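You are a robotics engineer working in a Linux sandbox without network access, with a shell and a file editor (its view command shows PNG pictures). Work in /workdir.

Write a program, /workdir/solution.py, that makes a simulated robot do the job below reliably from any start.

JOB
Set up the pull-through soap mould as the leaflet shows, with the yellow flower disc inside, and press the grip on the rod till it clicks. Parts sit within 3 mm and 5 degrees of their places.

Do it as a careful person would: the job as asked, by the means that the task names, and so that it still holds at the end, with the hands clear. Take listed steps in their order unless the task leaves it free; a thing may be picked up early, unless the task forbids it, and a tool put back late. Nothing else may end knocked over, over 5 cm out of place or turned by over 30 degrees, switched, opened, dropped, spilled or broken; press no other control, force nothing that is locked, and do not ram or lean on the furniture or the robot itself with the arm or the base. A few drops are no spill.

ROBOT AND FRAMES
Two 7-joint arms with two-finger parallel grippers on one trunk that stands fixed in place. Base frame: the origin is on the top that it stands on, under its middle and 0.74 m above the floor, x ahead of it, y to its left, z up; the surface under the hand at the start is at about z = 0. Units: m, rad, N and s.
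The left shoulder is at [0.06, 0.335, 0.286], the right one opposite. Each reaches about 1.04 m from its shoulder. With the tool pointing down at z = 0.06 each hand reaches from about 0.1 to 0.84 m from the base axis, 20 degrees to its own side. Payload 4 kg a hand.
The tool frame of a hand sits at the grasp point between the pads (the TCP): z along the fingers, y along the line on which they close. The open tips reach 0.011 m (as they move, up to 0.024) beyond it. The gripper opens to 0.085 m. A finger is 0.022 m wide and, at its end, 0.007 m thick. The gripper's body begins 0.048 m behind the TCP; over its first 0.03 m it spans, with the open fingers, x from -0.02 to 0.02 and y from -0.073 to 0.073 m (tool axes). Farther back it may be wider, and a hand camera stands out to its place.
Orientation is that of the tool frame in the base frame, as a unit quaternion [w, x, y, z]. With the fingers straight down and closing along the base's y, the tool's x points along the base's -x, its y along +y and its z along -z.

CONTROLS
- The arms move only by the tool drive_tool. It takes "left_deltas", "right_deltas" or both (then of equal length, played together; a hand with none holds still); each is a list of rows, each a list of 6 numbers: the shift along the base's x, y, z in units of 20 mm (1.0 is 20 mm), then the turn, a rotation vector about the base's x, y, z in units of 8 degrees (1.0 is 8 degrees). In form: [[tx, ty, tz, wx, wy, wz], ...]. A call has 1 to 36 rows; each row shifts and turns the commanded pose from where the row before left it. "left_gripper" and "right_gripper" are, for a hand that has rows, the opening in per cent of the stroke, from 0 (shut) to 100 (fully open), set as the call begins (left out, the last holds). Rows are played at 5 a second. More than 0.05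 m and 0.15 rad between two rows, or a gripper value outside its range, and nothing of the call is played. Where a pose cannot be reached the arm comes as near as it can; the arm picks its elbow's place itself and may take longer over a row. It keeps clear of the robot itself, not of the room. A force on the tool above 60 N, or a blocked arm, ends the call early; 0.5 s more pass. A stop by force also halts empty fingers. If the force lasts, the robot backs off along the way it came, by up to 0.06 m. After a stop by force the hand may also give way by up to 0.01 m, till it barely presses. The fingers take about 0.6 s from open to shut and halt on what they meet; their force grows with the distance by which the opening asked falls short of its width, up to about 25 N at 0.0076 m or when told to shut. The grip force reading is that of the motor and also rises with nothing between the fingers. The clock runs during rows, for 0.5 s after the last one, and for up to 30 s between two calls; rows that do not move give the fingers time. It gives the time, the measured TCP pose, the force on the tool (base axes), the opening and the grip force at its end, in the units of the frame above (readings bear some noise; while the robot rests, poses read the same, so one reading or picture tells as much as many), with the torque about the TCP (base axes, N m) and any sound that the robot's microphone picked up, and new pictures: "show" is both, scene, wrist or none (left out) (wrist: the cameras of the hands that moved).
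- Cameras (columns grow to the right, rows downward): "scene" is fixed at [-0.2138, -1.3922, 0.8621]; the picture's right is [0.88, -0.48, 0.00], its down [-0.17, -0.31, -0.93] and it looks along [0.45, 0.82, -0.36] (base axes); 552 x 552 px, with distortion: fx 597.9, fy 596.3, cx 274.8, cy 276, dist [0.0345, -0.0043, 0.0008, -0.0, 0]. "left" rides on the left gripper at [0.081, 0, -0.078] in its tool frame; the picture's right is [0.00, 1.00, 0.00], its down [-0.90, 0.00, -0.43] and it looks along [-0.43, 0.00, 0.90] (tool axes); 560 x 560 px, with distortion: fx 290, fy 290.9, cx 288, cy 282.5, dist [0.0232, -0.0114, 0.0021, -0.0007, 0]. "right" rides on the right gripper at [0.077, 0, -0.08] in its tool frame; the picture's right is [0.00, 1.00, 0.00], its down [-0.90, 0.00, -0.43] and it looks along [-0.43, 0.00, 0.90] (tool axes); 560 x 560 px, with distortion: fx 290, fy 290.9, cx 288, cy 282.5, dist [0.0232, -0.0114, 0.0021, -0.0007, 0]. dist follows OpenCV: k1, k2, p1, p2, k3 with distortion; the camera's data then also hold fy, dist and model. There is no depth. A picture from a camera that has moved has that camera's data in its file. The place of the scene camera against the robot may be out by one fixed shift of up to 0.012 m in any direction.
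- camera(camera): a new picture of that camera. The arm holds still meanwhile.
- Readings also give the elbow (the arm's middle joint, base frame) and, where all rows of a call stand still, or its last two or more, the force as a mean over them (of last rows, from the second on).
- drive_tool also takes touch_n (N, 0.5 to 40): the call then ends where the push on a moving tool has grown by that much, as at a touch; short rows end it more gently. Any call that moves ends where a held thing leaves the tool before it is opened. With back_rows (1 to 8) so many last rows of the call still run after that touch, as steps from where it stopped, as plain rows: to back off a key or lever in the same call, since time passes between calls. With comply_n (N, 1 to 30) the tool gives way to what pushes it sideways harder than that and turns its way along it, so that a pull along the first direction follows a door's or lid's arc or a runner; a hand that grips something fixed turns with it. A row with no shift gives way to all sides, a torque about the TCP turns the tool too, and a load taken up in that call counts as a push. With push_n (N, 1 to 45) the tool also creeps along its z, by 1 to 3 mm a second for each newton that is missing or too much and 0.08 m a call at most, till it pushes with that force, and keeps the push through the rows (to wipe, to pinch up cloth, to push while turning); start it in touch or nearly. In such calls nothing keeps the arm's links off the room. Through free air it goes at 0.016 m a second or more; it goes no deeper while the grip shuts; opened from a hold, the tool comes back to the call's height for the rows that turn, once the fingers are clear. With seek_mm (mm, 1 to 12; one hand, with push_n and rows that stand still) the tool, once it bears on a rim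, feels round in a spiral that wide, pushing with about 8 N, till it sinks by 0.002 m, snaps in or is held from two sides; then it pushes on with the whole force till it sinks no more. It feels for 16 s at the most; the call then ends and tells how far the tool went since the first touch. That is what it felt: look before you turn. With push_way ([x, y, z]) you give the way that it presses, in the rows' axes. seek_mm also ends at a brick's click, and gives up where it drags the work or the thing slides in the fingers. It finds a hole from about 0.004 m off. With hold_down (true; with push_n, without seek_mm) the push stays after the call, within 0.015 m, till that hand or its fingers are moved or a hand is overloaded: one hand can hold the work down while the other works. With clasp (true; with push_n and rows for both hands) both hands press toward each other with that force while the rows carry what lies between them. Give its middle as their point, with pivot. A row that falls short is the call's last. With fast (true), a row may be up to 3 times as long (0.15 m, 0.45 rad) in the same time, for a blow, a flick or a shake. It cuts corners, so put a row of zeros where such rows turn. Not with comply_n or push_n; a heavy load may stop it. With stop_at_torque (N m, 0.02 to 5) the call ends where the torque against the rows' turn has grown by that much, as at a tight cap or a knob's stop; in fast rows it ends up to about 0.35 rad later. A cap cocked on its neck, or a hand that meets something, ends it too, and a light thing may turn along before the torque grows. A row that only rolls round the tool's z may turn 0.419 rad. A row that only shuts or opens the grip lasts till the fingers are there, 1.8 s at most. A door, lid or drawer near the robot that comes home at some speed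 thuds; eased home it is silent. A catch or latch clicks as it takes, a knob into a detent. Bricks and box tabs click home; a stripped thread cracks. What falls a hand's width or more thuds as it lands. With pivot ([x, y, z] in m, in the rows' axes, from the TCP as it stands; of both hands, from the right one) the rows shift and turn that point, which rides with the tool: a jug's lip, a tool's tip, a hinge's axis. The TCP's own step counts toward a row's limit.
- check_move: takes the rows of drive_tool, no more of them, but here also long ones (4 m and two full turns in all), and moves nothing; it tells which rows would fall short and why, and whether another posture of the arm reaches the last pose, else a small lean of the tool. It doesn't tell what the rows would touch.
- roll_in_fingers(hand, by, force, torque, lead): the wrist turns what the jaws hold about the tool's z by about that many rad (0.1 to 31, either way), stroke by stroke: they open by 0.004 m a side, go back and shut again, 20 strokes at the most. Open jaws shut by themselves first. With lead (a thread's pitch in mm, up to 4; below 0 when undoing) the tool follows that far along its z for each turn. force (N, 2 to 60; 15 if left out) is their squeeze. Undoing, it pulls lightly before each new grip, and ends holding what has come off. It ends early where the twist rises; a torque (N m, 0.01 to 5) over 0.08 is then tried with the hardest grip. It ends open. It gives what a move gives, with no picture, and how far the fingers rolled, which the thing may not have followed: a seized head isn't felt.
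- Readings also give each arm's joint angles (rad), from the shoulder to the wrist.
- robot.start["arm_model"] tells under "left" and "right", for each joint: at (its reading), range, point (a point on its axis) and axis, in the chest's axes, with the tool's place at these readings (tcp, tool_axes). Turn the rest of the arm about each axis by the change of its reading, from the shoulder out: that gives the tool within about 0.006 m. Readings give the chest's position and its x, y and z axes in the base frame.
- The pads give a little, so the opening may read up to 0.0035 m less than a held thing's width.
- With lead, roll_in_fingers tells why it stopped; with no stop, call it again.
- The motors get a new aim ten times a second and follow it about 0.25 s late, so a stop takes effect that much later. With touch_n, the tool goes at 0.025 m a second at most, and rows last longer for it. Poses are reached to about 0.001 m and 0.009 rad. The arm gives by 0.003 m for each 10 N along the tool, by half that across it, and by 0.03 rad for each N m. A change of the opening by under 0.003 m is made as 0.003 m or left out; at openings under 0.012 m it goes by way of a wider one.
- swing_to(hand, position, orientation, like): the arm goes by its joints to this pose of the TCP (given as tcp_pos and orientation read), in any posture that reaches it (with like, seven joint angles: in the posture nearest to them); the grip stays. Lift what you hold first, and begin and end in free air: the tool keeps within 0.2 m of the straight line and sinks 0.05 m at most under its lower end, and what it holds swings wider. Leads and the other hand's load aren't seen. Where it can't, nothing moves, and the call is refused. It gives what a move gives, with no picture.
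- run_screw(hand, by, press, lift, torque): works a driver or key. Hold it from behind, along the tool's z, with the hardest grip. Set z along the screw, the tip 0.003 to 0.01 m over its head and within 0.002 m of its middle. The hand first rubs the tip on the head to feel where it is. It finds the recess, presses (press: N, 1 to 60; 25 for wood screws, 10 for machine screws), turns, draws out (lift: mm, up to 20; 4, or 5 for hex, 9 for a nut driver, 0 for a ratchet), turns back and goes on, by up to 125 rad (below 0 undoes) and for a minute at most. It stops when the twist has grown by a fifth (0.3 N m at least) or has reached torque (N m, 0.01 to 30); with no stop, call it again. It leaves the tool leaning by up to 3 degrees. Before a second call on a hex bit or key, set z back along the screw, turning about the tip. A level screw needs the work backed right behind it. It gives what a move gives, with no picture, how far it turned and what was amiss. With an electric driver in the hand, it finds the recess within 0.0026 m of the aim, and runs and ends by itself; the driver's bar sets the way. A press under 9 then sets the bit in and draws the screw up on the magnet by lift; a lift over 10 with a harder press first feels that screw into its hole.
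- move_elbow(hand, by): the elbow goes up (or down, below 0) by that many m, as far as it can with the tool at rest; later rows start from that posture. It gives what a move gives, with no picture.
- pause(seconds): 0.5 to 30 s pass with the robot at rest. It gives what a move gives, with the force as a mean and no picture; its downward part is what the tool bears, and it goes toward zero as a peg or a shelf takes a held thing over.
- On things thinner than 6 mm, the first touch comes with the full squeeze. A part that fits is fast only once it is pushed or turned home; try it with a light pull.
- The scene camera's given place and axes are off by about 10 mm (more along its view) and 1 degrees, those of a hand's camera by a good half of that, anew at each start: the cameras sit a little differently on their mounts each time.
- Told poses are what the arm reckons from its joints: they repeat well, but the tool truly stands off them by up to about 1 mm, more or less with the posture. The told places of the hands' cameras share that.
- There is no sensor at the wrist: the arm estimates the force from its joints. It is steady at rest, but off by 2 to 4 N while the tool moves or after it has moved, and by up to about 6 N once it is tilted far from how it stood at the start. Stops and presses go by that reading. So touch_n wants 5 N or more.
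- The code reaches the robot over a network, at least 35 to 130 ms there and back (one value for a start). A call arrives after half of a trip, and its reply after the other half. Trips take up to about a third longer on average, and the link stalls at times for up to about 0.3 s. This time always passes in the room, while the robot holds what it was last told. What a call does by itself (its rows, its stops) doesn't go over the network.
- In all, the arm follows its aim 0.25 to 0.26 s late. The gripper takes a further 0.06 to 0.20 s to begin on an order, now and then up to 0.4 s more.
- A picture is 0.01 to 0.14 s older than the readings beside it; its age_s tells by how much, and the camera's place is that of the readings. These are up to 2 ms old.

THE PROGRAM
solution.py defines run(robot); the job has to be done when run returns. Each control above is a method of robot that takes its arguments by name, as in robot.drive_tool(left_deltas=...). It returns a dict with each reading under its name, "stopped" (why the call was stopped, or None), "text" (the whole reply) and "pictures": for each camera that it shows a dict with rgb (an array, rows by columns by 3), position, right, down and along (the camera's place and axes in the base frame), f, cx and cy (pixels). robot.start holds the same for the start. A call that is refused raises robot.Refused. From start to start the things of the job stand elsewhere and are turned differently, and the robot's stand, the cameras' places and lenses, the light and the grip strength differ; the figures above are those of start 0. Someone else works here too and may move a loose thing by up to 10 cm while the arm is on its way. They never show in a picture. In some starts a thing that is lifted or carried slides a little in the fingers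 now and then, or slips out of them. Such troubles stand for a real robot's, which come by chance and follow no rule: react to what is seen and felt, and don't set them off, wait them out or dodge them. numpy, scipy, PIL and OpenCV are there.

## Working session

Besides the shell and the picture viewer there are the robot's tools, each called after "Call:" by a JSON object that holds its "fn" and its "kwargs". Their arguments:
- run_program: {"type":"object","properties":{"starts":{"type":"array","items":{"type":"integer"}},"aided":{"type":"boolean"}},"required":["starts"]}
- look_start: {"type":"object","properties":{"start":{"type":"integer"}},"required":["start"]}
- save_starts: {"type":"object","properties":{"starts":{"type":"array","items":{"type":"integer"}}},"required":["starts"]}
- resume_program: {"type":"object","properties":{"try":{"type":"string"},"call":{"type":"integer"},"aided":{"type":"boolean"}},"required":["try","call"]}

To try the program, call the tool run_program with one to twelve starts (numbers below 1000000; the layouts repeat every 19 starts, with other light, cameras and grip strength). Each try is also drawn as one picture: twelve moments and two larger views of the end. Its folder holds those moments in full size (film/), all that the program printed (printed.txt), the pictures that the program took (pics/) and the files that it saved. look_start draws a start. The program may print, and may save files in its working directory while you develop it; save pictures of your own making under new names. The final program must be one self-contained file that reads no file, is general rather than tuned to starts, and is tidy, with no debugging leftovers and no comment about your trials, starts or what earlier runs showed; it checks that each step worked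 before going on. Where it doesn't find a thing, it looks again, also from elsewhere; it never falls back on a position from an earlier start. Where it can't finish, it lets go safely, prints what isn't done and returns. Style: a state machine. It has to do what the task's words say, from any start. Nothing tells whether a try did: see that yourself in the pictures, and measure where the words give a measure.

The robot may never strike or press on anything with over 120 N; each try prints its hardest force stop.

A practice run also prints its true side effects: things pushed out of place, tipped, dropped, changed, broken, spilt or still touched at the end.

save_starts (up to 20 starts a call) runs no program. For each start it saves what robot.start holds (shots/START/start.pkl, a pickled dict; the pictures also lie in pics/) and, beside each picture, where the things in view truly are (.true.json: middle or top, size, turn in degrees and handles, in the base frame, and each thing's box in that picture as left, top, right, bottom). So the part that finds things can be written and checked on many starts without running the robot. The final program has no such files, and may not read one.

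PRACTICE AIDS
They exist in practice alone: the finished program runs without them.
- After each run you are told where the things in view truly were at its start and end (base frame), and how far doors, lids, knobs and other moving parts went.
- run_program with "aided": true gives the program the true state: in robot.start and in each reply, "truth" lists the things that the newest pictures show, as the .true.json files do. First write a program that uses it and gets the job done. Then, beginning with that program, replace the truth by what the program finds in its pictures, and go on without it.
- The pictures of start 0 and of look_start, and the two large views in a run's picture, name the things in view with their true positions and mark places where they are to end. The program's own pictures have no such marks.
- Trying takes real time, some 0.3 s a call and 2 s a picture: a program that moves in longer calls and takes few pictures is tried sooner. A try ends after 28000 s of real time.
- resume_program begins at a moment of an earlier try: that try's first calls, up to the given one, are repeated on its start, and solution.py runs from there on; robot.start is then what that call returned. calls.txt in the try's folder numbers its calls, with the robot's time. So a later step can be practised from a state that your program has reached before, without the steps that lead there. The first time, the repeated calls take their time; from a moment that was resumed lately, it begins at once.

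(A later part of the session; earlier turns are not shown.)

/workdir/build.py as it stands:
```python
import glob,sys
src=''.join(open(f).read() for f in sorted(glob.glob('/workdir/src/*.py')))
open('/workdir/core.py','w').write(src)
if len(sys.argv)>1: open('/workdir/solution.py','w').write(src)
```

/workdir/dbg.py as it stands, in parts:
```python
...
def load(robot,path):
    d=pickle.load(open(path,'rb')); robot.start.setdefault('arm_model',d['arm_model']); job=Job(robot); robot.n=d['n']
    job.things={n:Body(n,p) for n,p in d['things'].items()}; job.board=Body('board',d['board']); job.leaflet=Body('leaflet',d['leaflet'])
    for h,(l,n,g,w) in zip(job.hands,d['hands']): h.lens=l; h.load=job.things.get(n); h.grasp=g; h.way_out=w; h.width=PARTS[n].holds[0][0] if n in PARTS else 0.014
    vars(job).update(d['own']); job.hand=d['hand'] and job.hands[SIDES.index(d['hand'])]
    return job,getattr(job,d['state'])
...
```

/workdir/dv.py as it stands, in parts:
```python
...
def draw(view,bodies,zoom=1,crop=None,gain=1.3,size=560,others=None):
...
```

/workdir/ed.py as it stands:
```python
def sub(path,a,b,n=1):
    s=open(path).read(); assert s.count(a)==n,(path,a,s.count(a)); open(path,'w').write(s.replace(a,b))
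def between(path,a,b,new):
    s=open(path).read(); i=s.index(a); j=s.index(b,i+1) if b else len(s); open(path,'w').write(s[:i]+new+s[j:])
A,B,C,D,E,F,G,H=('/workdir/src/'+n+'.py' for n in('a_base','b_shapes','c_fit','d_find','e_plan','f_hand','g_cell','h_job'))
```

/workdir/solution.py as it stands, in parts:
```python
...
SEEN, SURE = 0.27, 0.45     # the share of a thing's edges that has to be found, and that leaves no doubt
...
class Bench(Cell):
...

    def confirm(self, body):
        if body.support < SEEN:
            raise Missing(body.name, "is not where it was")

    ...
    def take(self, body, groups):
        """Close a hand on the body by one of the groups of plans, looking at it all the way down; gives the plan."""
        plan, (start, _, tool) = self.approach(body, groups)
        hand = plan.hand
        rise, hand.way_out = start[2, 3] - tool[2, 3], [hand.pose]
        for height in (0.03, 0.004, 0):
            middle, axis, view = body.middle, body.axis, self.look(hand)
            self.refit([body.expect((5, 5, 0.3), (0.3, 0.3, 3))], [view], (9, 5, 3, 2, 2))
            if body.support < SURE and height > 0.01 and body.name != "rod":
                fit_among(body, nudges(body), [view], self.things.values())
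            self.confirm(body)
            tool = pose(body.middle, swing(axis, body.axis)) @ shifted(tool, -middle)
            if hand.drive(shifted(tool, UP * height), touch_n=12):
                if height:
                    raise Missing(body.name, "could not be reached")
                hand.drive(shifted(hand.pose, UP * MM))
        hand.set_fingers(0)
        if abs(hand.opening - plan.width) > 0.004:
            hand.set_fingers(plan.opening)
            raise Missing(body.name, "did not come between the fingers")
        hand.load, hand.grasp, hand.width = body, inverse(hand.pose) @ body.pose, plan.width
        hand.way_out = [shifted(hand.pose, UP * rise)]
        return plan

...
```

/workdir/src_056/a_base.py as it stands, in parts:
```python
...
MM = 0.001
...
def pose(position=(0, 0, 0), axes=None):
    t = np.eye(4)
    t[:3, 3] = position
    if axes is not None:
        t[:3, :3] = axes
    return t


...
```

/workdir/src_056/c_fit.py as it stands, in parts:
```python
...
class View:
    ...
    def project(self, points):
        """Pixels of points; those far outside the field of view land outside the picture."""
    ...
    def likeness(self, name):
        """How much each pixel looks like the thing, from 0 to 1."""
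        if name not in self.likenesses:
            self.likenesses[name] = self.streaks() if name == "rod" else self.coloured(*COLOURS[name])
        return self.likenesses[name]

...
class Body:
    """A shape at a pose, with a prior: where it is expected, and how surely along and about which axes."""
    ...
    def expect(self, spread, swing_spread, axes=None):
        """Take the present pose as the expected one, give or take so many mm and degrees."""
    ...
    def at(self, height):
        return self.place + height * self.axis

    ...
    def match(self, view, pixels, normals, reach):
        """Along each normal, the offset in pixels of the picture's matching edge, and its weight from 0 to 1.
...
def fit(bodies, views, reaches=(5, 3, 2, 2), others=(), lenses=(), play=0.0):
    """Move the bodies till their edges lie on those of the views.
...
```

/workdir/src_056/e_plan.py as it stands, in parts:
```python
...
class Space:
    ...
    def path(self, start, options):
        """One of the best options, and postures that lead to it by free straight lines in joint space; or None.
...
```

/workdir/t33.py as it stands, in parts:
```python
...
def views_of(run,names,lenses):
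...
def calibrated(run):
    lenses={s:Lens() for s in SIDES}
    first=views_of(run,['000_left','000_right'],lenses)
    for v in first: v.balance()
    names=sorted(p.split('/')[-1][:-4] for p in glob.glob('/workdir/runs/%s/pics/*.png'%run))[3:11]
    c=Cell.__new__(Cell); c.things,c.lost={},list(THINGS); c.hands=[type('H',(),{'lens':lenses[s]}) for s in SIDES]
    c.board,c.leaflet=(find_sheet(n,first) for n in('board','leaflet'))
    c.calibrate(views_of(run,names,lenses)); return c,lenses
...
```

View /tmp/v.png

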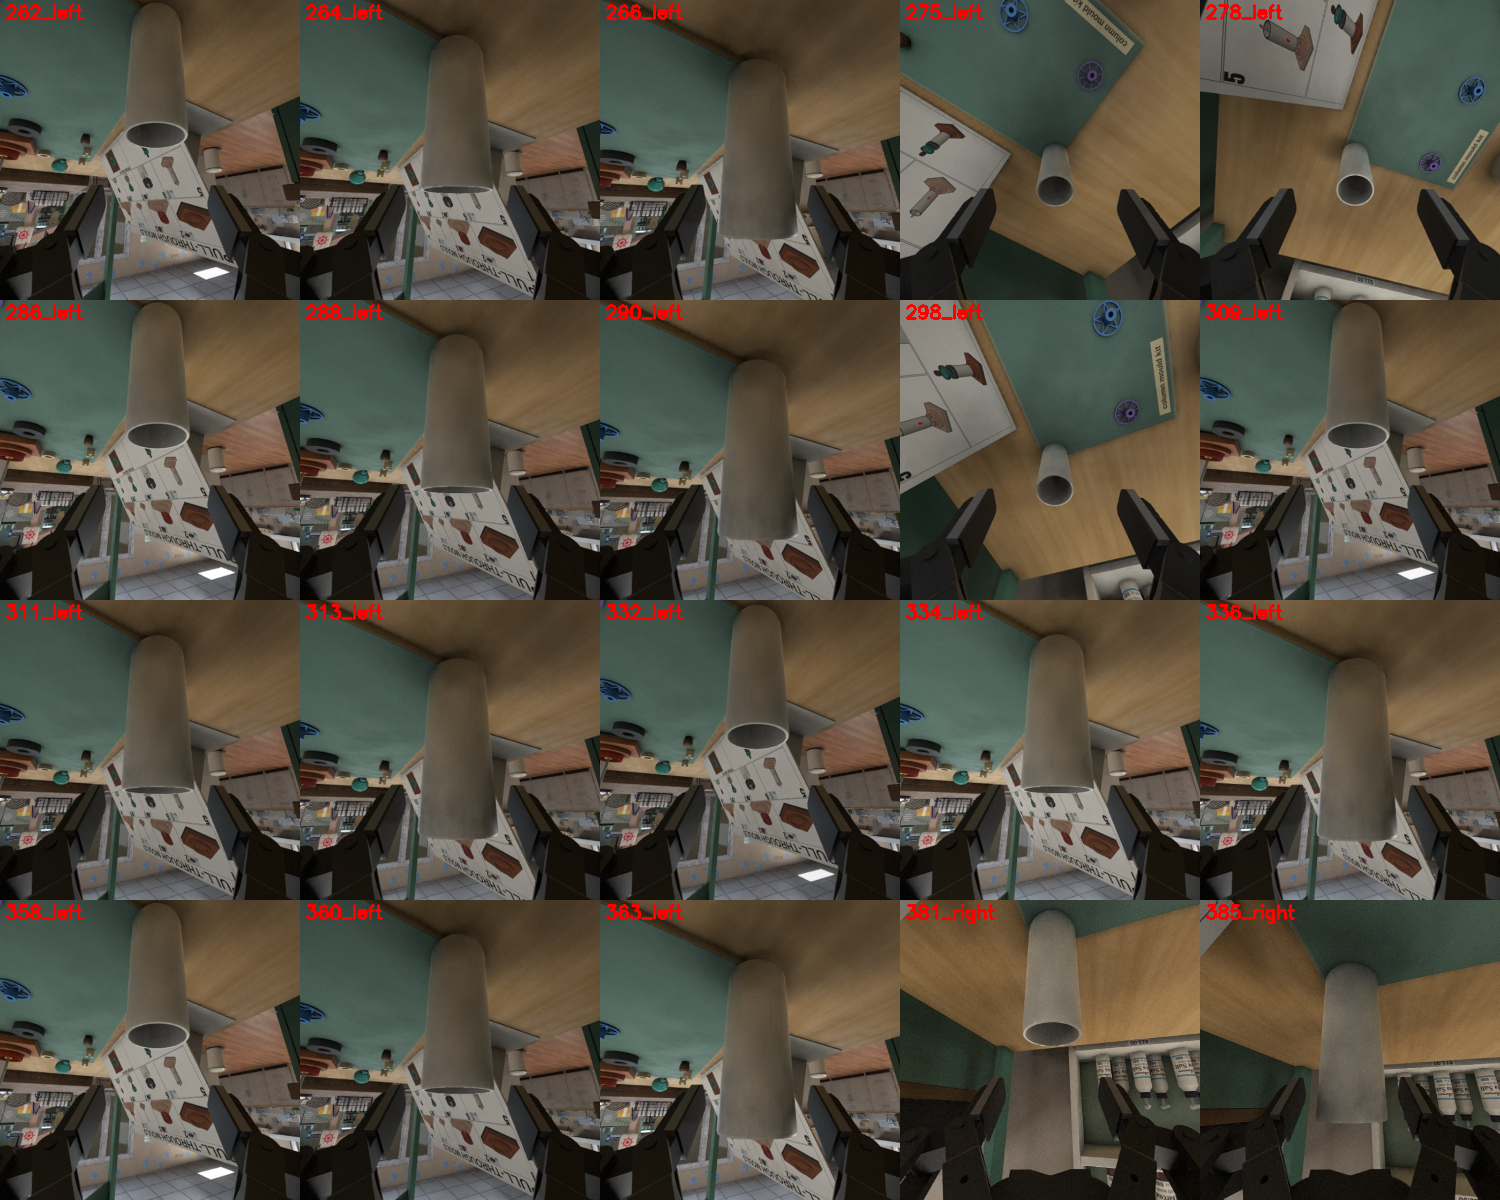

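```bash
cd /workdir && export OMP_NUM_THREADS=1 OPENBLAS_NUM_THREADS=1 && cat > t46.py <<'EOF'
from t33 import *
import os
run='057_start172'
if not os.path.exists('/tmp/c172.pkl'):
    c,lenses=calibrated(run); pickle.dump(lenses,open('/tmp/c172.pkl','wb'))
lenses=pickle.load(open('/tmp/c172.pkl','rb')); print({s:l.cast for s,l in lenses.items()})
ims=[]
for trio in (['262_left','264_left','266_left'],['286_left','288_left','290_left'],['358_left','360_left','363_left'],['381_right','383_right','385_right']):
    b=Body('pipe',pose((0.382,0.419,0.009)))
    for n,v in zip(trio,views_of(run,trio,lenses)):
        fit([b.expect((5,5,0.3),(0.3,0.3,3))],[v],(9,5,3,2,2),play=1.5*MM)
        px=v.project(np.array([b.at(h) for h in (0.02,0.05,0.08)])).astype(int)
        print(n,'%.2f/%d'%(b.support,b.seen),(b.place*1000).round(1),[((v.tint[y-4:y+5,x-4:x+5].mean(axis=(0,1))-v.lens.cast).round(2).tolist(),round(float(v.brightness[y,x]),1)) for x,y in px])
        if len(ims)<3: ims.append(np.vstack([cv2.resize(draw(v,[b],1.0,b.middle),(450,450)),cv2.resize(np.dstack([(255*v.likeness('pipe')).astype(np.uint8)]*3),(450,450))]))
cv2.imwrite('/tmp/v.png',np.hstack(ims))
EOF
python3 t46.py; cat runs/0[2-5]*/log.txt | python3 -c "
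import sys,re,collections
S=collections.defaultdict(list); st=None;k=0
for l in sys.stdin:
    if l.startswith('=='): st=l.split()[1]; k=0
    m=re.match(r'  fit\d+ #\d+ \| (\w+) .* s(\d\.\d+)/(\d+)',l)
    if m and st in('fetch','level_foot','clear_way') and k<3: S[m[1],k].append(float(m[2])); k+=1
for key in sorted(S): v=sorted(S[key]); print(key,len(v),v[:9],v[len(v)//2])
"
```

```text
{'left': array([ 0.0035, -0.0034]), 'right': array([ 0.0324, -0.0383])}
262_left 0.46/365 [381.5 420.3   9. ] [([0.13, -0.23], 4.3), ([0.12, -0.22], 4.4), ([0.1, -0.19], 4.5)]
264_left 0.36/433 [381.6 420.1   9. ] [([0.14, -0.24], 4.3), ([0.12, -0.21], 4.3), ([0.1, -0.18], 4.5)]
266_left 0.25/300 [381.5 420.    9.1] [([0.14, -0.25], 4.3), ([0.12, -0.21], 4.3), ([0.09, -0.17], 4.4)]
286_left 0.48/367 [381.7 420.1   9. ] [([0.14, -0.24], 4.4), ([0.12, -0.22], 4.4), ([0.1, -0.18], 4.5)]
288_left 0.36/432 [381.5 420.3   9. ] [([0.14, -0.26], 4.4), ([0.12, -0.22], 4.4), ([0.09, -0.17], 4.4)]
290_left 0.26/298 [381.4 420.2   9.1] [([0.15, -0.27], 4.3), ([0.13, -0.23], 4.4), ([0.09, -0.16], 4.4)]
358_left 0.46/369 [381.7 419.9   9. ] [([0.13, -0.23], 4.4), ([0.12, -0.22], 4.4), ([0.11, -0.18], 4.5)]
360_left 0.36/434 [381.7 420.2   9. ] [([0.14, -0.24], 4.3), ([0.12, -0.22], 4.3), ([0.1, -0.18], 4.4)]
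363_left 0.24/300 [381.6 419.9   9.1] [([0.14, -0.24], 4.4), ([0.12, -0.21], 4.5), ([0.09, -0.17], 4.5)]
381_right 0.61/348 [381.6 418.9   9. ] [([0.03, -0.09], 4.7), ([0.03, -0.08], 4.8), ([0.03, -0.08], 4.9)]
383_right 0.50/405 [381.7 418.8   9. ] [([0.01, -0.08], 4.6), ([0.02, -0.08], 4.7), ([0.02, -0.07], 4.7)]
385_right 0.53/272 [381.7 419.    9.1] [([-0.0, -0.07], 4.6), ([0.01, -0.08], 4.6), ([0.02, -0.07], 4.7)]
('cap', 0) 45 [0.28, 0.62, 0.65, 0.65, 0.67, 0.68, 0.7, 0.7, 0.7] 0.77
('cap', 1) 45 [0.03, 0.04, 0.04, 0.3, 0.63, 0.63, 0.64, 0.65, 0.66] 0.73
('cap', 2) 42 [0.29, 0.57, 0.59, 0.59, 0.6, 0.63, 0.63, 0.63, 0.63] 0.67
('collar', 0) 36 [0.53, 0.56, 0.56, 0.57, 0.57, 0.57, 0.61, 0.61, 0.61] 0.66
('collar', 1) 36 [0.52, 0.53, 0.54, 0.54, 0.56, 0.56, 0.57, 0.58, 0.59] 0.61
('collar', 2) 36 [0.53, 0.54, 0.54, 0.56, 0.56, 0.57, 0.57, 0.58, 0.58] 0.64
('disc', 0) 40 [0.55, 0.55, 0.57, 0.59, 0.6, 0.61, 0.61, 0.62, 0.62] 0.65
('disc', 1) 40 [0.56, 0.57, 0.58, 0.6, 0.6, 0.6, 0.6, 0.61, 0.61] 0.66
('disc', 2) 40 [0.4, 0.41, 0.41, 0.46, 0.47, 0.5, 0.51, 0.53, 0.54] 0.65
('foot', 0) 32 [0.63, 0.64, 0.64, 0.65, 0.65, 0.67, 0.68, 0.69, 0.69] 0.72
('foot', 1) 32 [0.04, 0.56, 0.56, 0.57, 0.58, 0.58, 0.59, 0.6, 0.6] 0.64
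('foot', 2) 31 [0.47, 0.49, 0.5, 0.51, 0.52, 0.53, 0.53, 0.53, 0.53] 0.58
('grip', 0) 50 [0.36, 0.38, 0.41, 0.43, 0.44, 0.44, 0.44, 0.45, 0.46] 0.54
('grip', 1) 50 [0.37, 0.37, 0.38, 0.42, 0.42, 0.43, 0.43, 0.44, 0.44] 0.52
('grip', 2) 50 [0.35, 0.35, 0.35, 0.36, 0.37, 0.39, 0.4, 0.41, 0.41] 0.5
('pipe', 0) 40 [0.48, 0.49, 0.55, 0.55, 0.57, 0.58, 0.59, 0.61, 0.61] 0.65
('pipe', 1) 40 [0.35, 0.38, 0.42, 0.44, 0.46, 0.47, 0.48, 0.48, 0.49] 0.59
('pipe', 2) 40 [0.28, 0.28, 0.43, 0.43, 0.44, 0.47, 0.47, 0.48, 0.49] 0.56
('rod', 0) 55 [0.34, 0.36, 0.37, 0.39, 0.39, 0.39, 0.4, 0.4, 0.4] 0.59
('rod', 1) 55 [0.37, 0.38, 0.39, 0.4, 0.41, 0.42, 0.42, 0.43, 0.44] 0.63
('rod', 2) 55 [0.32, 0.33, 0.38, 0.39, 0.41, 0.41, 0.41, 0.42, 0.42] 0.63
('spout', 0) 45 [0.06, 0.45, 0.55, 0.55, 0.56, 0.6, 0.62, 0.63, 0.64] 0.69
('spout', 1) 44 [0.01, 0.46, 0.47, 0.53, 0.59, 0.61, 0.61, 0.63, 0.64] 0.7
('spout', 2) 43 [0.42, 0.43, 0.47, 0.47, 0.5, 0.57, 0.58, 0.6, 0.61] 0.69
```

View /tmp/v.png

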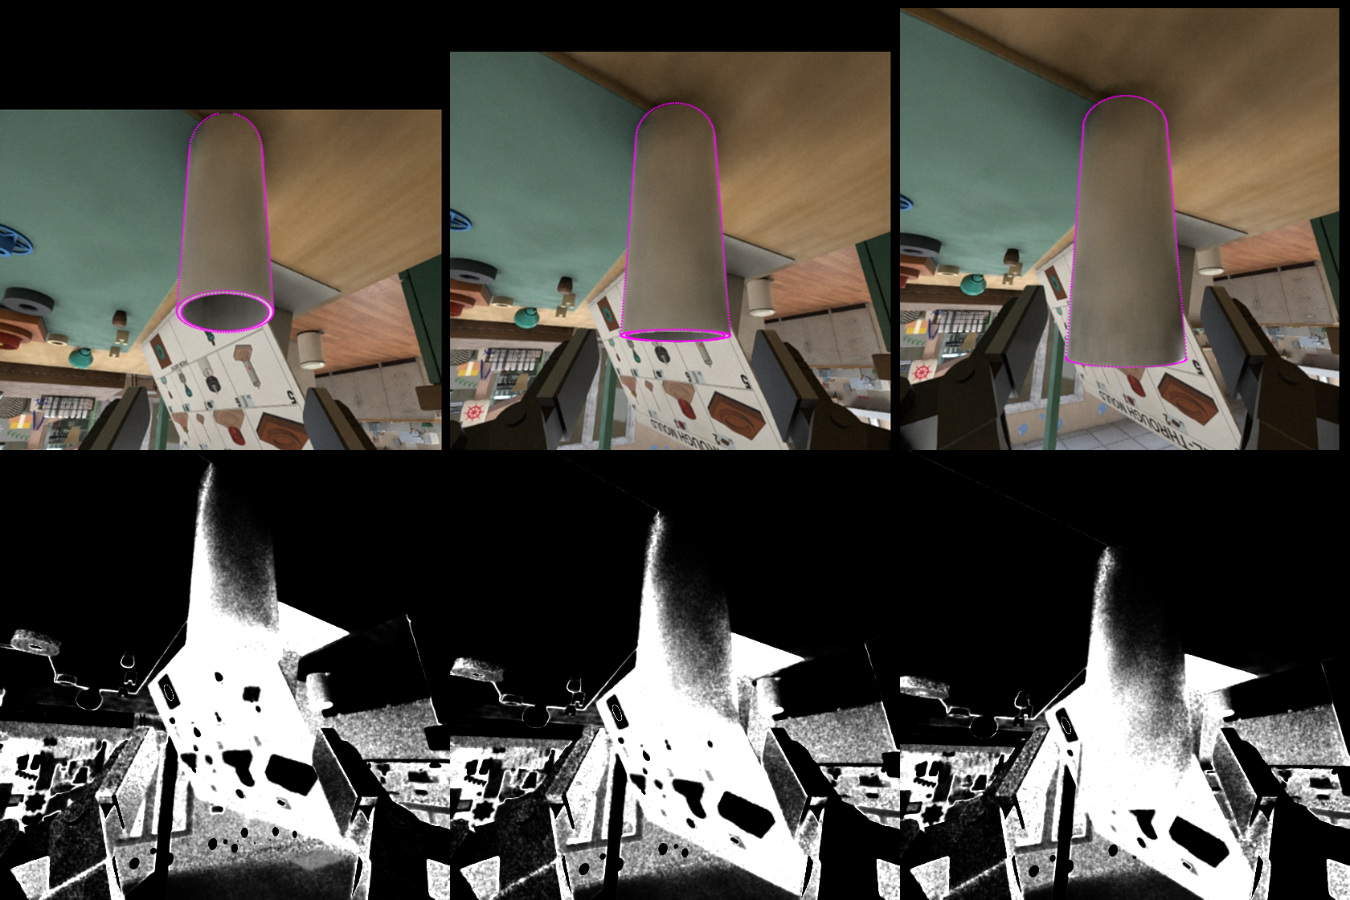

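```bash
cd /workdir && export OMP_NUM_THREADS=1 OPENBLAS_NUM_THREADS=1 && cat > /tmp/e5.py <<'EOF'
from ed import *
sub(H,'''    def confirm(self, body):
        if body.support < SEEN:
''','''    def confirm(self, body, least=SEEN):
        if body.support < least:
''')
sub(H,'''            self.confirm(body)
            tool = pose(body.middle''','''            self.confirm(body, SEEN if height else SEEN / 2)     # from nearest, the outline may be faint
            tool = pose(body.middle''')
EOF
python3 /tmp/e5.py && python3 build.py 1 && awk 'length>120' solution.py; diff final_056.py solution.py; cp solution.py final_058.py; rm -rf src_058; cp -r src src_058; python3 mock.py 1 4 | cut -c1-200
```

```text
1621,1622c1621,1622
<     def confirm(self, body):
<         if body.support < SEEN:
---
>     def confirm(self, body, least=SEEN):
>         if body.support < least:
1773c1773
<             self.confirm(body)
---
>             self.confirm(body, SEEN if height else SEEN / 2)     # from nearest, the outline may be faint
1: seated 7 cpu 45 t 598 calls 334 hands lrrlrlr | Not done: the grip has not clicked. | slow []
4: seated 7 cpu 39 t 571 calls 317 hands rrrrrlr | tight -6 mm obstacle 1/19 at 0/60 ; tight -3 mm obstacle 8/32 at 0/120 ; Not done: the grip has not clicked. | slow []
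```

Call:
{"fn": "run_program", "kwargs": {"starts": [191,157,158,159,160,161,162,163,164,165]}}

```text
start 191: the program ran to its end; ended at 991 s after 445 calls; force stops 0; side effects: none; picture: runs/058_start191/film.png
truly, at the start (base frame, m): column mould foot middle [0.17, -0.073, 0.027], turned 91.0 degrees; mould end cap middle [0.357, 0.212, 0.023], turned 165.0 degrees; pull rod middle [0.38, -0.039, 0.032], turned 1.0 degrees; flower pattern disc middle [0.282, 0.321, 0.018], turned 2.0 degrees; mould pipe middle [0.382, 0.419, 0.069], turned 94.0 degrees; guide collar middle [0.21, 0.027, 0.018], turned -94.0 degrees; pouring spout middle [0.302, -0.175, 0.019], turned 50.0 degrees; rod grip middle [0.361, 0.118, 0.022], turned -176.0 degrees; leaflet middle [0.53, 0.135, 0.133], turned -90.0 degrees; column mould kit board middle [0.282, 0.137, 0.018], turned -89.0 degrees; star pattern disc middle [0.235, 0.239, 0.018], turned -89.0 degrees; leaflet middle [0.506, 0.135, 0.773], turned 90.0 degrees; wheel pattern disc middle [0.232, 0.383, 0.018], turned -89.0 degrees
truly, at the end (base frame, m): column mould foot middle [0.189, -0.001, 0.028], turned 90.0 degrees; mould end cap middle [0.19, -0.001, 0.049], turned 119.0 degrees; pull rod middle [0.19, -0.001, 0.132], turned 149.0 degrees; mould pipe middle [0.19, -0.001, 0.103], turned 32.0 degrees; guide collar middle [0.19, 0.0, 0.159], turned 175.0 degrees; pouring spout middle [0.189, 0.0, 0.177], turned 44.0 degrees; rod grip middle [0.19, -0.001, 0.226], turned -12.0 degrees; wheel pattern disc middle [0.232, 0.383, 0.018], turned -89.0 degrees; star pattern disc middle [0.235, 0.239, 0.018], turned -89.0 degrees
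The mould is set up.

start 157: the program ran to its end; ended at 752 s after 370 calls; force stops 0; side effects: none; picture: runs/058_start157/film.png
truly, at the start (base frame, m): column mould foot middle [0.27, 0.085, 0.028], turned -90.0 degrees; mould end cap middle [0.36, -0.05, 0.023], turned -52.0 degrees; pull rod middle [0.424, -0.093, 0.032], turned 0.0 degrees; flower pattern disc middle [0.428, 0.364, 0.018], turned -159.0 degrees; mould pipe middle [0.353, 0.307, 0.069], turned 63.0 degrees; guide collar middle [0.203, -0.021, 0.018], turned 3.0 degrees; pouring spout middle [0.362, -0.158, 0.033], turned 78.0 degrees; rod grip middle [0.448, 0.107, 0.022], turned 45.0 degrees; star pattern disc middle [0.285, 0.188, 0.018], turned -90.0 degrees; wheel pattern disc middle [0.285, 0.332, 0.018], turned -90.0 degrees; leaflet middle [0.578, 0.084, 0.133], turned -90.0 degrees; column mould kit board middle [0.33, 0.085, 0.018], turned -90.0 degrees
truly, at the end (base frame, m): column mould foot middle [0.27, 0.085, 0.028], turned -90.0 degrees; mould end cap middle [0.27, 0.085, 0.049], turned -97.0 degrees; pull rod middle [0.271, 0.085, 0.132], turned 150.0 degrees; mould pipe middle [0.27, 0.086, 0.103], turned 63.0 degrees; guide collar middle [0.27, 0.085, 0.159], turned -177.0 degrees; pouring spout middle [0.271, 0.085, 0.177], turned 154.0 degrees; rod grip middle [0.271, 0.085, 0.226], turned 75.0 degrees; wheel pattern disc middle [0.285, 0.332, 0.018], turned -90.0 degrees; star pattern disc middle [0.285, 0.188, 0.018], turned -90.0 degrees
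The mould is set up.

start 158: the program ran to its end; ended at 792 s after 361 calls; force stops 0; side effects: none; picture: runs/058_start158/film.png
truly, at the start (base frame, m): column mould foot middle [0.269, 0.071, 0.028], turned -90.0 degrees; mould end cap middle [0.401, 0.208, 0.023], turned -143.0 degrees; pull rod middle [0.424, -0.106, 0.032], turned 0.0 degrees; flower pattern disc middle [0.2, 0.282, 0.018], turned 12.0 degrees; mould pipe middle [0.371, 0.313, 0.069], turned 61.0 degrees; guide collar middle [0.224, -0.034, 0.018], turned 112.0 degrees; pouring spout middle [0.356, -0.158, 0.033], turned 7.0 degrees; rod grip middle [0.354, -0.017, 0.022], turned 89.0 degrees; leaflet middle [0.58, 0.085, 0.133], turned -90.0 degrees; column mould kit board middle [0.329, 0.071, 0.018], turned -90.0 degrees; star pattern disc middle [0.283, 0.174, 0.018], turned -90.0 degrees; wheel pattern disc middle [0.283, 0.318, 0.018], turned -90.0 degrees; leaflet middle [0.556, 0.085, 0.773], turned 90.0 degrees
truly, at the end (base frame, m): column mould foot middle [0.269, 0.071, 0.028], turned -90.0 degrees; mould end cap middle [0.27, 0.072, 0.049], turned 173.0 degrees; pull rod middle [0.27, 0.071, 0.132], turned 167.0 degrees; mould pipe middle [0.27, 0.072, 0.103], turned 60.0 degrees; guide collar middle [0.27, 0.071, 0.16], turned -113.0 degrees; pouring spout middle [0.27, 0.071, 0.178], turned 7.0 degrees; rod grip middle [0.27, 0.071, 0.226], turned 164.0 degrees; wheel pattern disc middle [0.283, 0.318, 0.018], turned -90.0 degrees
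The mould is set up.

start 159: the program ran to its end; ended at 771 s after 357 calls; force stops 0; side effects: none; picture: runs/058_start159/film.png
truly, at the start (base frame, m): column mould foot middle [0.27, 0.135, 0.028], turned -90.0 degrees; mould end cap middle [0.378, 0.182, 0.023], turned 180.0 degrees; pull rod middle [0.424, -0.043, 0.032], turned 0.0 degrees; flower pattern disc middle [0.219, 0.281, 0.018], turned 100.0 degrees; mould pipe middle [0.361, 0.371, 0.069], turned -109.0 degrees; guide collar middle [0.201, 0.018, 0.018], turned -70.0 degrees; pouring spout middle [0.312, -0.132, 0.033], turned 104.0 degrees; rod grip middle [0.371, 0.099, 0.022], turned 149.0 degrees; wheel pattern disc middle [0.285, 0.382, 0.018], turned -90.0 degrees; star pattern disc middle [0.285, 0.238, 0.018], turned -90.0 degrees; leaflet middle [0.58, 0.135, 0.133], turned -90.0 degrees; column mould kit board middle [0.33, 0.135, 0.018], turned -90.0 degrees
truly, at the end (base frame, m): column mould foot middle [0.27, 0.135, 0.028], turned -90.0 degrees; mould end cap middle [0.27, 0.135, 0.049], turned 136.0 degrees; pull rod middle [0.27, 0.136, 0.132], turned 135.0 degrees; mould pipe middle [0.27, 0.136, 0.103], turned -108.0 degrees; guide collar middle [0.27, 0.136, 0.159], turned -115.0 degrees; pouring spout middle [0.271, 0.136, 0.177], turned 150.0 degrees; rod grip middle [0.27, 0.136, 0.226], turned 89.0 degrees; wheel pattern disc middle [0.285, 0.382, 0.018], turned -90.0 degrees
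The mould is set up.

start 160: the program ran to its end; ended at 848 s after 398 calls; force stops 0; side effects: none; picture: runs/058_start160/film.png
truly, at the start (base frame, m): column mould foot middle [0.211, 0.061, 0.027], turned -102.0 degrees; mould end cap middle [0.389, 0.265, 0.023], turned 69.0 degrees; pull rod middle [0.42, -0.064, 0.032], turned 0.0 degrees; flower pattern disc middle [0.191, 0.285, 0.017], turned -115.0 degrees; mould pipe middle [0.477, 0.485, 0.025], turned -24.0 degrees; guide collar middle [0.356, -0.157, 0.018], turned 177.0 degrees; pouring spout middle [0.206, -0.066, 0.033], turned -147.0 degrees; rod grip middle [0.397, 0.126, 0.022], turned 120.0 degrees; leaflet middle [0.573, 0.12, 0.133], turned -89.0 degrees; column mould kit board middle [0.325, 0.114, 0.018], turned -90.0 degrees; wheel pattern disc middle [0.279, 0.361, 0.018], turned -90.0 degrees; star pattern disc middle [0.28, 0.217, 0.018], turned -90.0 degrees
truly, at the end (base frame, m): column mould foot middle [0.235, 0.061, 0.028], turned -102.0 degrees; mould end cap middle [0.235, 0.061, 0.049], turned 73.0 degrees; pull rod middle [0.235, 0.06, 0.132], turned 168.0 degrees; mould pipe middle [0.235, 0.061, 0.103], turned -116.0 degrees; guide collar middle [0.235, 0.06, 0.159], turned 83.0 degrees; pouring spout middle [0.235, 0.061, 0.177], turned -24.0 degrees; rod grip middle [0.235, 0.06, 0.226], turned 123.0 degrees; wheel pattern disc middle [0.279, 0.361, 0.018], turned -90.0 degrees; star pattern disc middle [0.28, 0.217, 0.018], turned -90.0 degrees
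The mould is set up.

start 161: the program ran to its end; ended at 736 s after 332 calls; force stops 0; side effects: none; picture: runs/058_start161/film.png
truly, at the start (base frame, m): column mould foot middle [0.233, 0.085, 0.028], turned -177.0 degrees; mould end cap middle [0.41, 0.217, 0.023], turned 75.0 degrees; pull rod middle [0.421, -0.1, 0.032], turned 0.0 degrees; flower pattern disc middle [0.333, -0.063, 0.018], turned -31.0 degrees; mould pipe middle [0.364, 0.339, 0.069], turned -25.0 degrees; guide collar middle [0.202, -0.063, 0.018], turned -95.0 degrees; pouring spout middle [0.366, -0.201, 0.033], turned 85.0 degrees; rod grip middle [0.366, 0.057, 0.022], turned -55.0 degrees; star pattern disc middle [0.279, 0.181, 0.018], turned -90.0 degrees; column mould kit board middle [0.325, 0.078, 0.018], turned -90.0 degrees; leaflet middle [0.581, 0.067, 0.133], turned -91.0 degrees; wheel pattern disc middle [0.278, 0.324, 0.018], turned -90.0 degrees; leaflet middle [0.556, 0.085, 0.773], turned 90.0 degrees
truly, at the end (base frame, m): column mould foot middle [0.233, 0.085, 0.028], turned -177.0 degrees; mould end cap middle [0.233, 0.085, 0.049], turned 94.0 degrees; pull rod middle [0.233, 0.085, 0.132], turned 153.0 degrees; mould pipe middle [0.234, 0.085, 0.103], turned -21.0 degrees; guide collar middle [0.234, 0.085, 0.159], turned -166.0 degrees; pouring spout middle [0.234, 0.086, 0.177], turned 133.0 degrees; rod grip middle [0.233, 0.085, 0.226], turned 173.0 degrees; wheel pattern disc middle [0.278, 0.324, 0.018], turned -90.0 degrees; star pattern disc middle [0.279, 0.181, 0.018], turned -90.0 degrees
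The mould is set up.

start 162: the program ran to its end; ended at 828 s after 371 calls; force stops 0; side effects: none; picture: runs/058_start162/film.png
truly, at the start (base frame, m): column mould foot middle [0.32, 0.07, 0.028], turned 20.0 degrees; mould end cap middle [0.373, 0.189, 0.023], turned -89.0 degrees; pull rod middle [0.422, -0.103, 0.032], turned 1.0 degrees; flower pattern disc middle [0.438, 0.333, 0.018], turned -108.0 degrees; mould pipe middle [0.342, 0.358, 0.069], turned 112.0 degrees; guide collar middle [0.189, 0.036, 0.016], turned -64.0 degrees; pouring spout middle [0.209, -0.099, 0.033], turned -98.0 degrees; rod grip middle [0.355, -0.128, 0.022], turned -68.0 degrees; wheel pattern disc middle [0.276, 0.32, 0.018], turned -89.0 degrees; star pattern disc middle [0.278, 0.176, 0.018], turned -89.0 degrees; leaflet middle [0.58, 0.085, 0.133], turned -90.0 degrees; column mould kit board middle [0.325, 0.073, 0.018], turned -89.0 degrees; leaflet middle [0.556, 0.085, 0.773], turned 90.0 degrees
truly, at the end (base frame, m): column mould foot middle [0.32, 0.07, 0.028], turned 20.0 degrees; mould end cap middle [0.32, 0.071, 0.049], turned -99.0 degrees; pull rod middle [0.321, 0.071, 0.132], turned 125.0 degrees; mould pipe middle [0.32, 0.071, 0.103], turned 102.0 degrees; guide collar middle [0.321, 0.071, 0.16], turned 157.0 degrees; pouring spout middle [0.321, 0.071, 0.178], turned -136.0 degrees; rod grip middle [0.321, 0.071, 0.226], turned -79.0 degrees; star pattern disc middle [0.278, 0.176, 0.018], turned -89.0 degrees
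carry (spout): the spout slipped out of the fingers
The mould is set up.

start 163: the program ran to its end; ended at 857 s after 384 calls; force stops 0; side effects: none; picture: runs/058_start163/film.png
truly, at the start (base frame, m): column mould foot middle [0.312, 0.065, 0.028], turned 72.0 degrees; mould end cap middle [0.394, 0.24, 0.023], turned 99.0 degrees; pull rod middle [0.424, -0.093, 0.032], turned 0.0 degrees; flower pattern disc middle [0.465, 0.353, 0.016], turned 150.0 degrees; mould pipe middle [0.358, 0.33, 0.069], turned 61.0 degrees; guide collar middle [0.259, -0.062, 0.018], turned 95.0 degrees; pouring spout middle [0.345, -0.156, 0.033], turned -113.0 degrees; rod grip middle [0.352, 0.171, 0.022], turned 134.0 degrees; star pattern disc middle [0.285, 0.188, 0.018], turned -90.0 degrees; leaflet middle [0.582, 0.063, 0.133], turned -92.0 degrees; wheel pattern disc middle [0.285, 0.332, 0.018], turned -90.0 degrees; column mould kit board middle [0.33, 0.085, 0.018], turned -90.0 degrees; leaflet middle [0.556, 0.085, 0.773], turned 90.0 degrees
truly, at the end (base frame, m): column mould foot middle [0.312, 0.065, 0.028], turned 71.0 degrees; mould end cap middle [0.312, 0.064, 0.049], turned -70.0 degrees; pull rod middle [0.313, 0.064, 0.132], turned 162.0 degrees; mould pipe middle [0.312, 0.064, 0.103], turned 73.0 degrees; guide collar middle [0.313, 0.064, 0.159], turned 1.0 degrees; pouring spout middle [0.313, 0.064, 0.177], turned -71.0 degrees; rod grip middle [0.313, 0.064, 0.226], turned -20.0 degrees; wheel pattern disc middle [0.285, 0.332, 0.018], turned -90.0 degrees; star pattern disc middle [0.285, 0.188, 0.018], turned -90.0 degrees
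fetch (disc): the disc slipped out of the fingers
The mould is set up.

start 164: the program ran to its end; ended at 861 s after 414 calls; force stops 0; side effects: none; picture: runs/058_start164/film.png
truly, at the start (base frame, m): column mould foot middle [0.145, 0.081, 0.026], turned 155.0 degrees; mould end cap middle [0.371, 0.126, 0.023], turned -4.0 degrees; pull rod middle [0.374, -0.093, 0.032], turned 0.0 degrees; mould pipe middle [0.161, 0.288, 0.069], turned 166.0 degrees; guide collar middle [0.24, -0.04, 0.018], turned -90.0 degrees; pouring spout middle [0.186, -0.134, 0.033], turned 116.0 degrees; rod grip middle [0.295, -0.013, 0.022], turned 97.0 degrees; leaflet middle [0.53, 0.085, 0.133], turned -90.0 degrees; column mould kit board middle [0.28, 0.085, 0.018], turned -90.0 degrees; wheel pattern disc middle [0.235, 0.332, 0.018], turned -90.0 degrees
truly, at the end (base frame, m): column mould foot middle [0.189, 0.083, 0.028], turned 155.0 degrees; mould end cap middle [0.189, 0.083, 0.049], turned 22.0 degrees; pull rod middle [0.19, 0.083, 0.132], turned 154.0 degrees; mould pipe middle [0.189, 0.084, 0.103], turned 156.0 degrees; guide collar middle [0.19, 0.084, 0.159], turned -115.0 degrees; pouring spout middle [0.19, 0.084, 0.177], turned 130.0 degrees; rod grip middle [0.19, 0.083, 0.226], turned 113.0 degrees; wheel pattern disc middle [0.235, 0.332, 0.018], turned -90.0 degrees; star pattern disc middle [0.235, 0.188, 0.018], turned -90.0 degrees
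carry (spout): the spout slipped out of the fingers
The mould is set up.

start 165: the program ran to its end; ended at 831 s after 423 calls; force stops 0; side effects: none; picture: runs/058_start165/film.png
truly, at the start (base frame, m): column mould foot middle [0.216, 0.118, 0.027], turned 1.0 degrees; mould end cap middle [0.371, 0.085, 0.023], turned 83.0 degrees; pull rod middle [0.429, -0.041, 0.032], turned 2.0 degrees; flower pattern disc middle [0.442, 0.411, 0.018], turned 162.0 degrees; mould pipe middle [0.359, 0.402, 0.069], turned -48.0 degrees; guide collar middle [0.26, 0.001, 0.018], turned -14.0 degrees; pouring spout middle [0.322, -0.149, 0.033], turned -41.0 degrees; rod grip middle [0.358, 0.161, 0.022], turned 31.0 degrees; wheel pattern disc middle [0.278, 0.38, 0.018], turned -88.0 degrees; leaflet middle [0.58, 0.135, 0.133], turned -90.0 degrees; star pattern disc middle [0.282, 0.236, 0.018], turned -88.0 degrees; column mould kit board middle [0.33, 0.134, 0.018], turned -88.0 degrees
truly, at the end (base frame, m): column mould foot middle [0.239, 0.118, 0.028], turned 1.0 degrees; mould end cap middle [0.239, 0.119, 0.049], turned 98.0 degrees; pull rod middle [0.24, 0.119, 0.132], turned 166.0 degrees; mould pipe middle [0.239, 0.119, 0.103], turned 27.0 degrees; guide collar middle [0.239, 0.119, 0.159], turned 2.0 degrees; pouring spout middle [0.239, 0.119, 0.177], turned 19.0 degrees; rod grip middle [0.24, 0.119, 0.226], turned -13.0 degrees; wheel pattern disc middle [0.278, 0.38, 0.018], turned -88.0 degrees; star pattern disc middle [0.282, 0.236, 0.018], turned -88.0 degrees
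The mould is set up.
```

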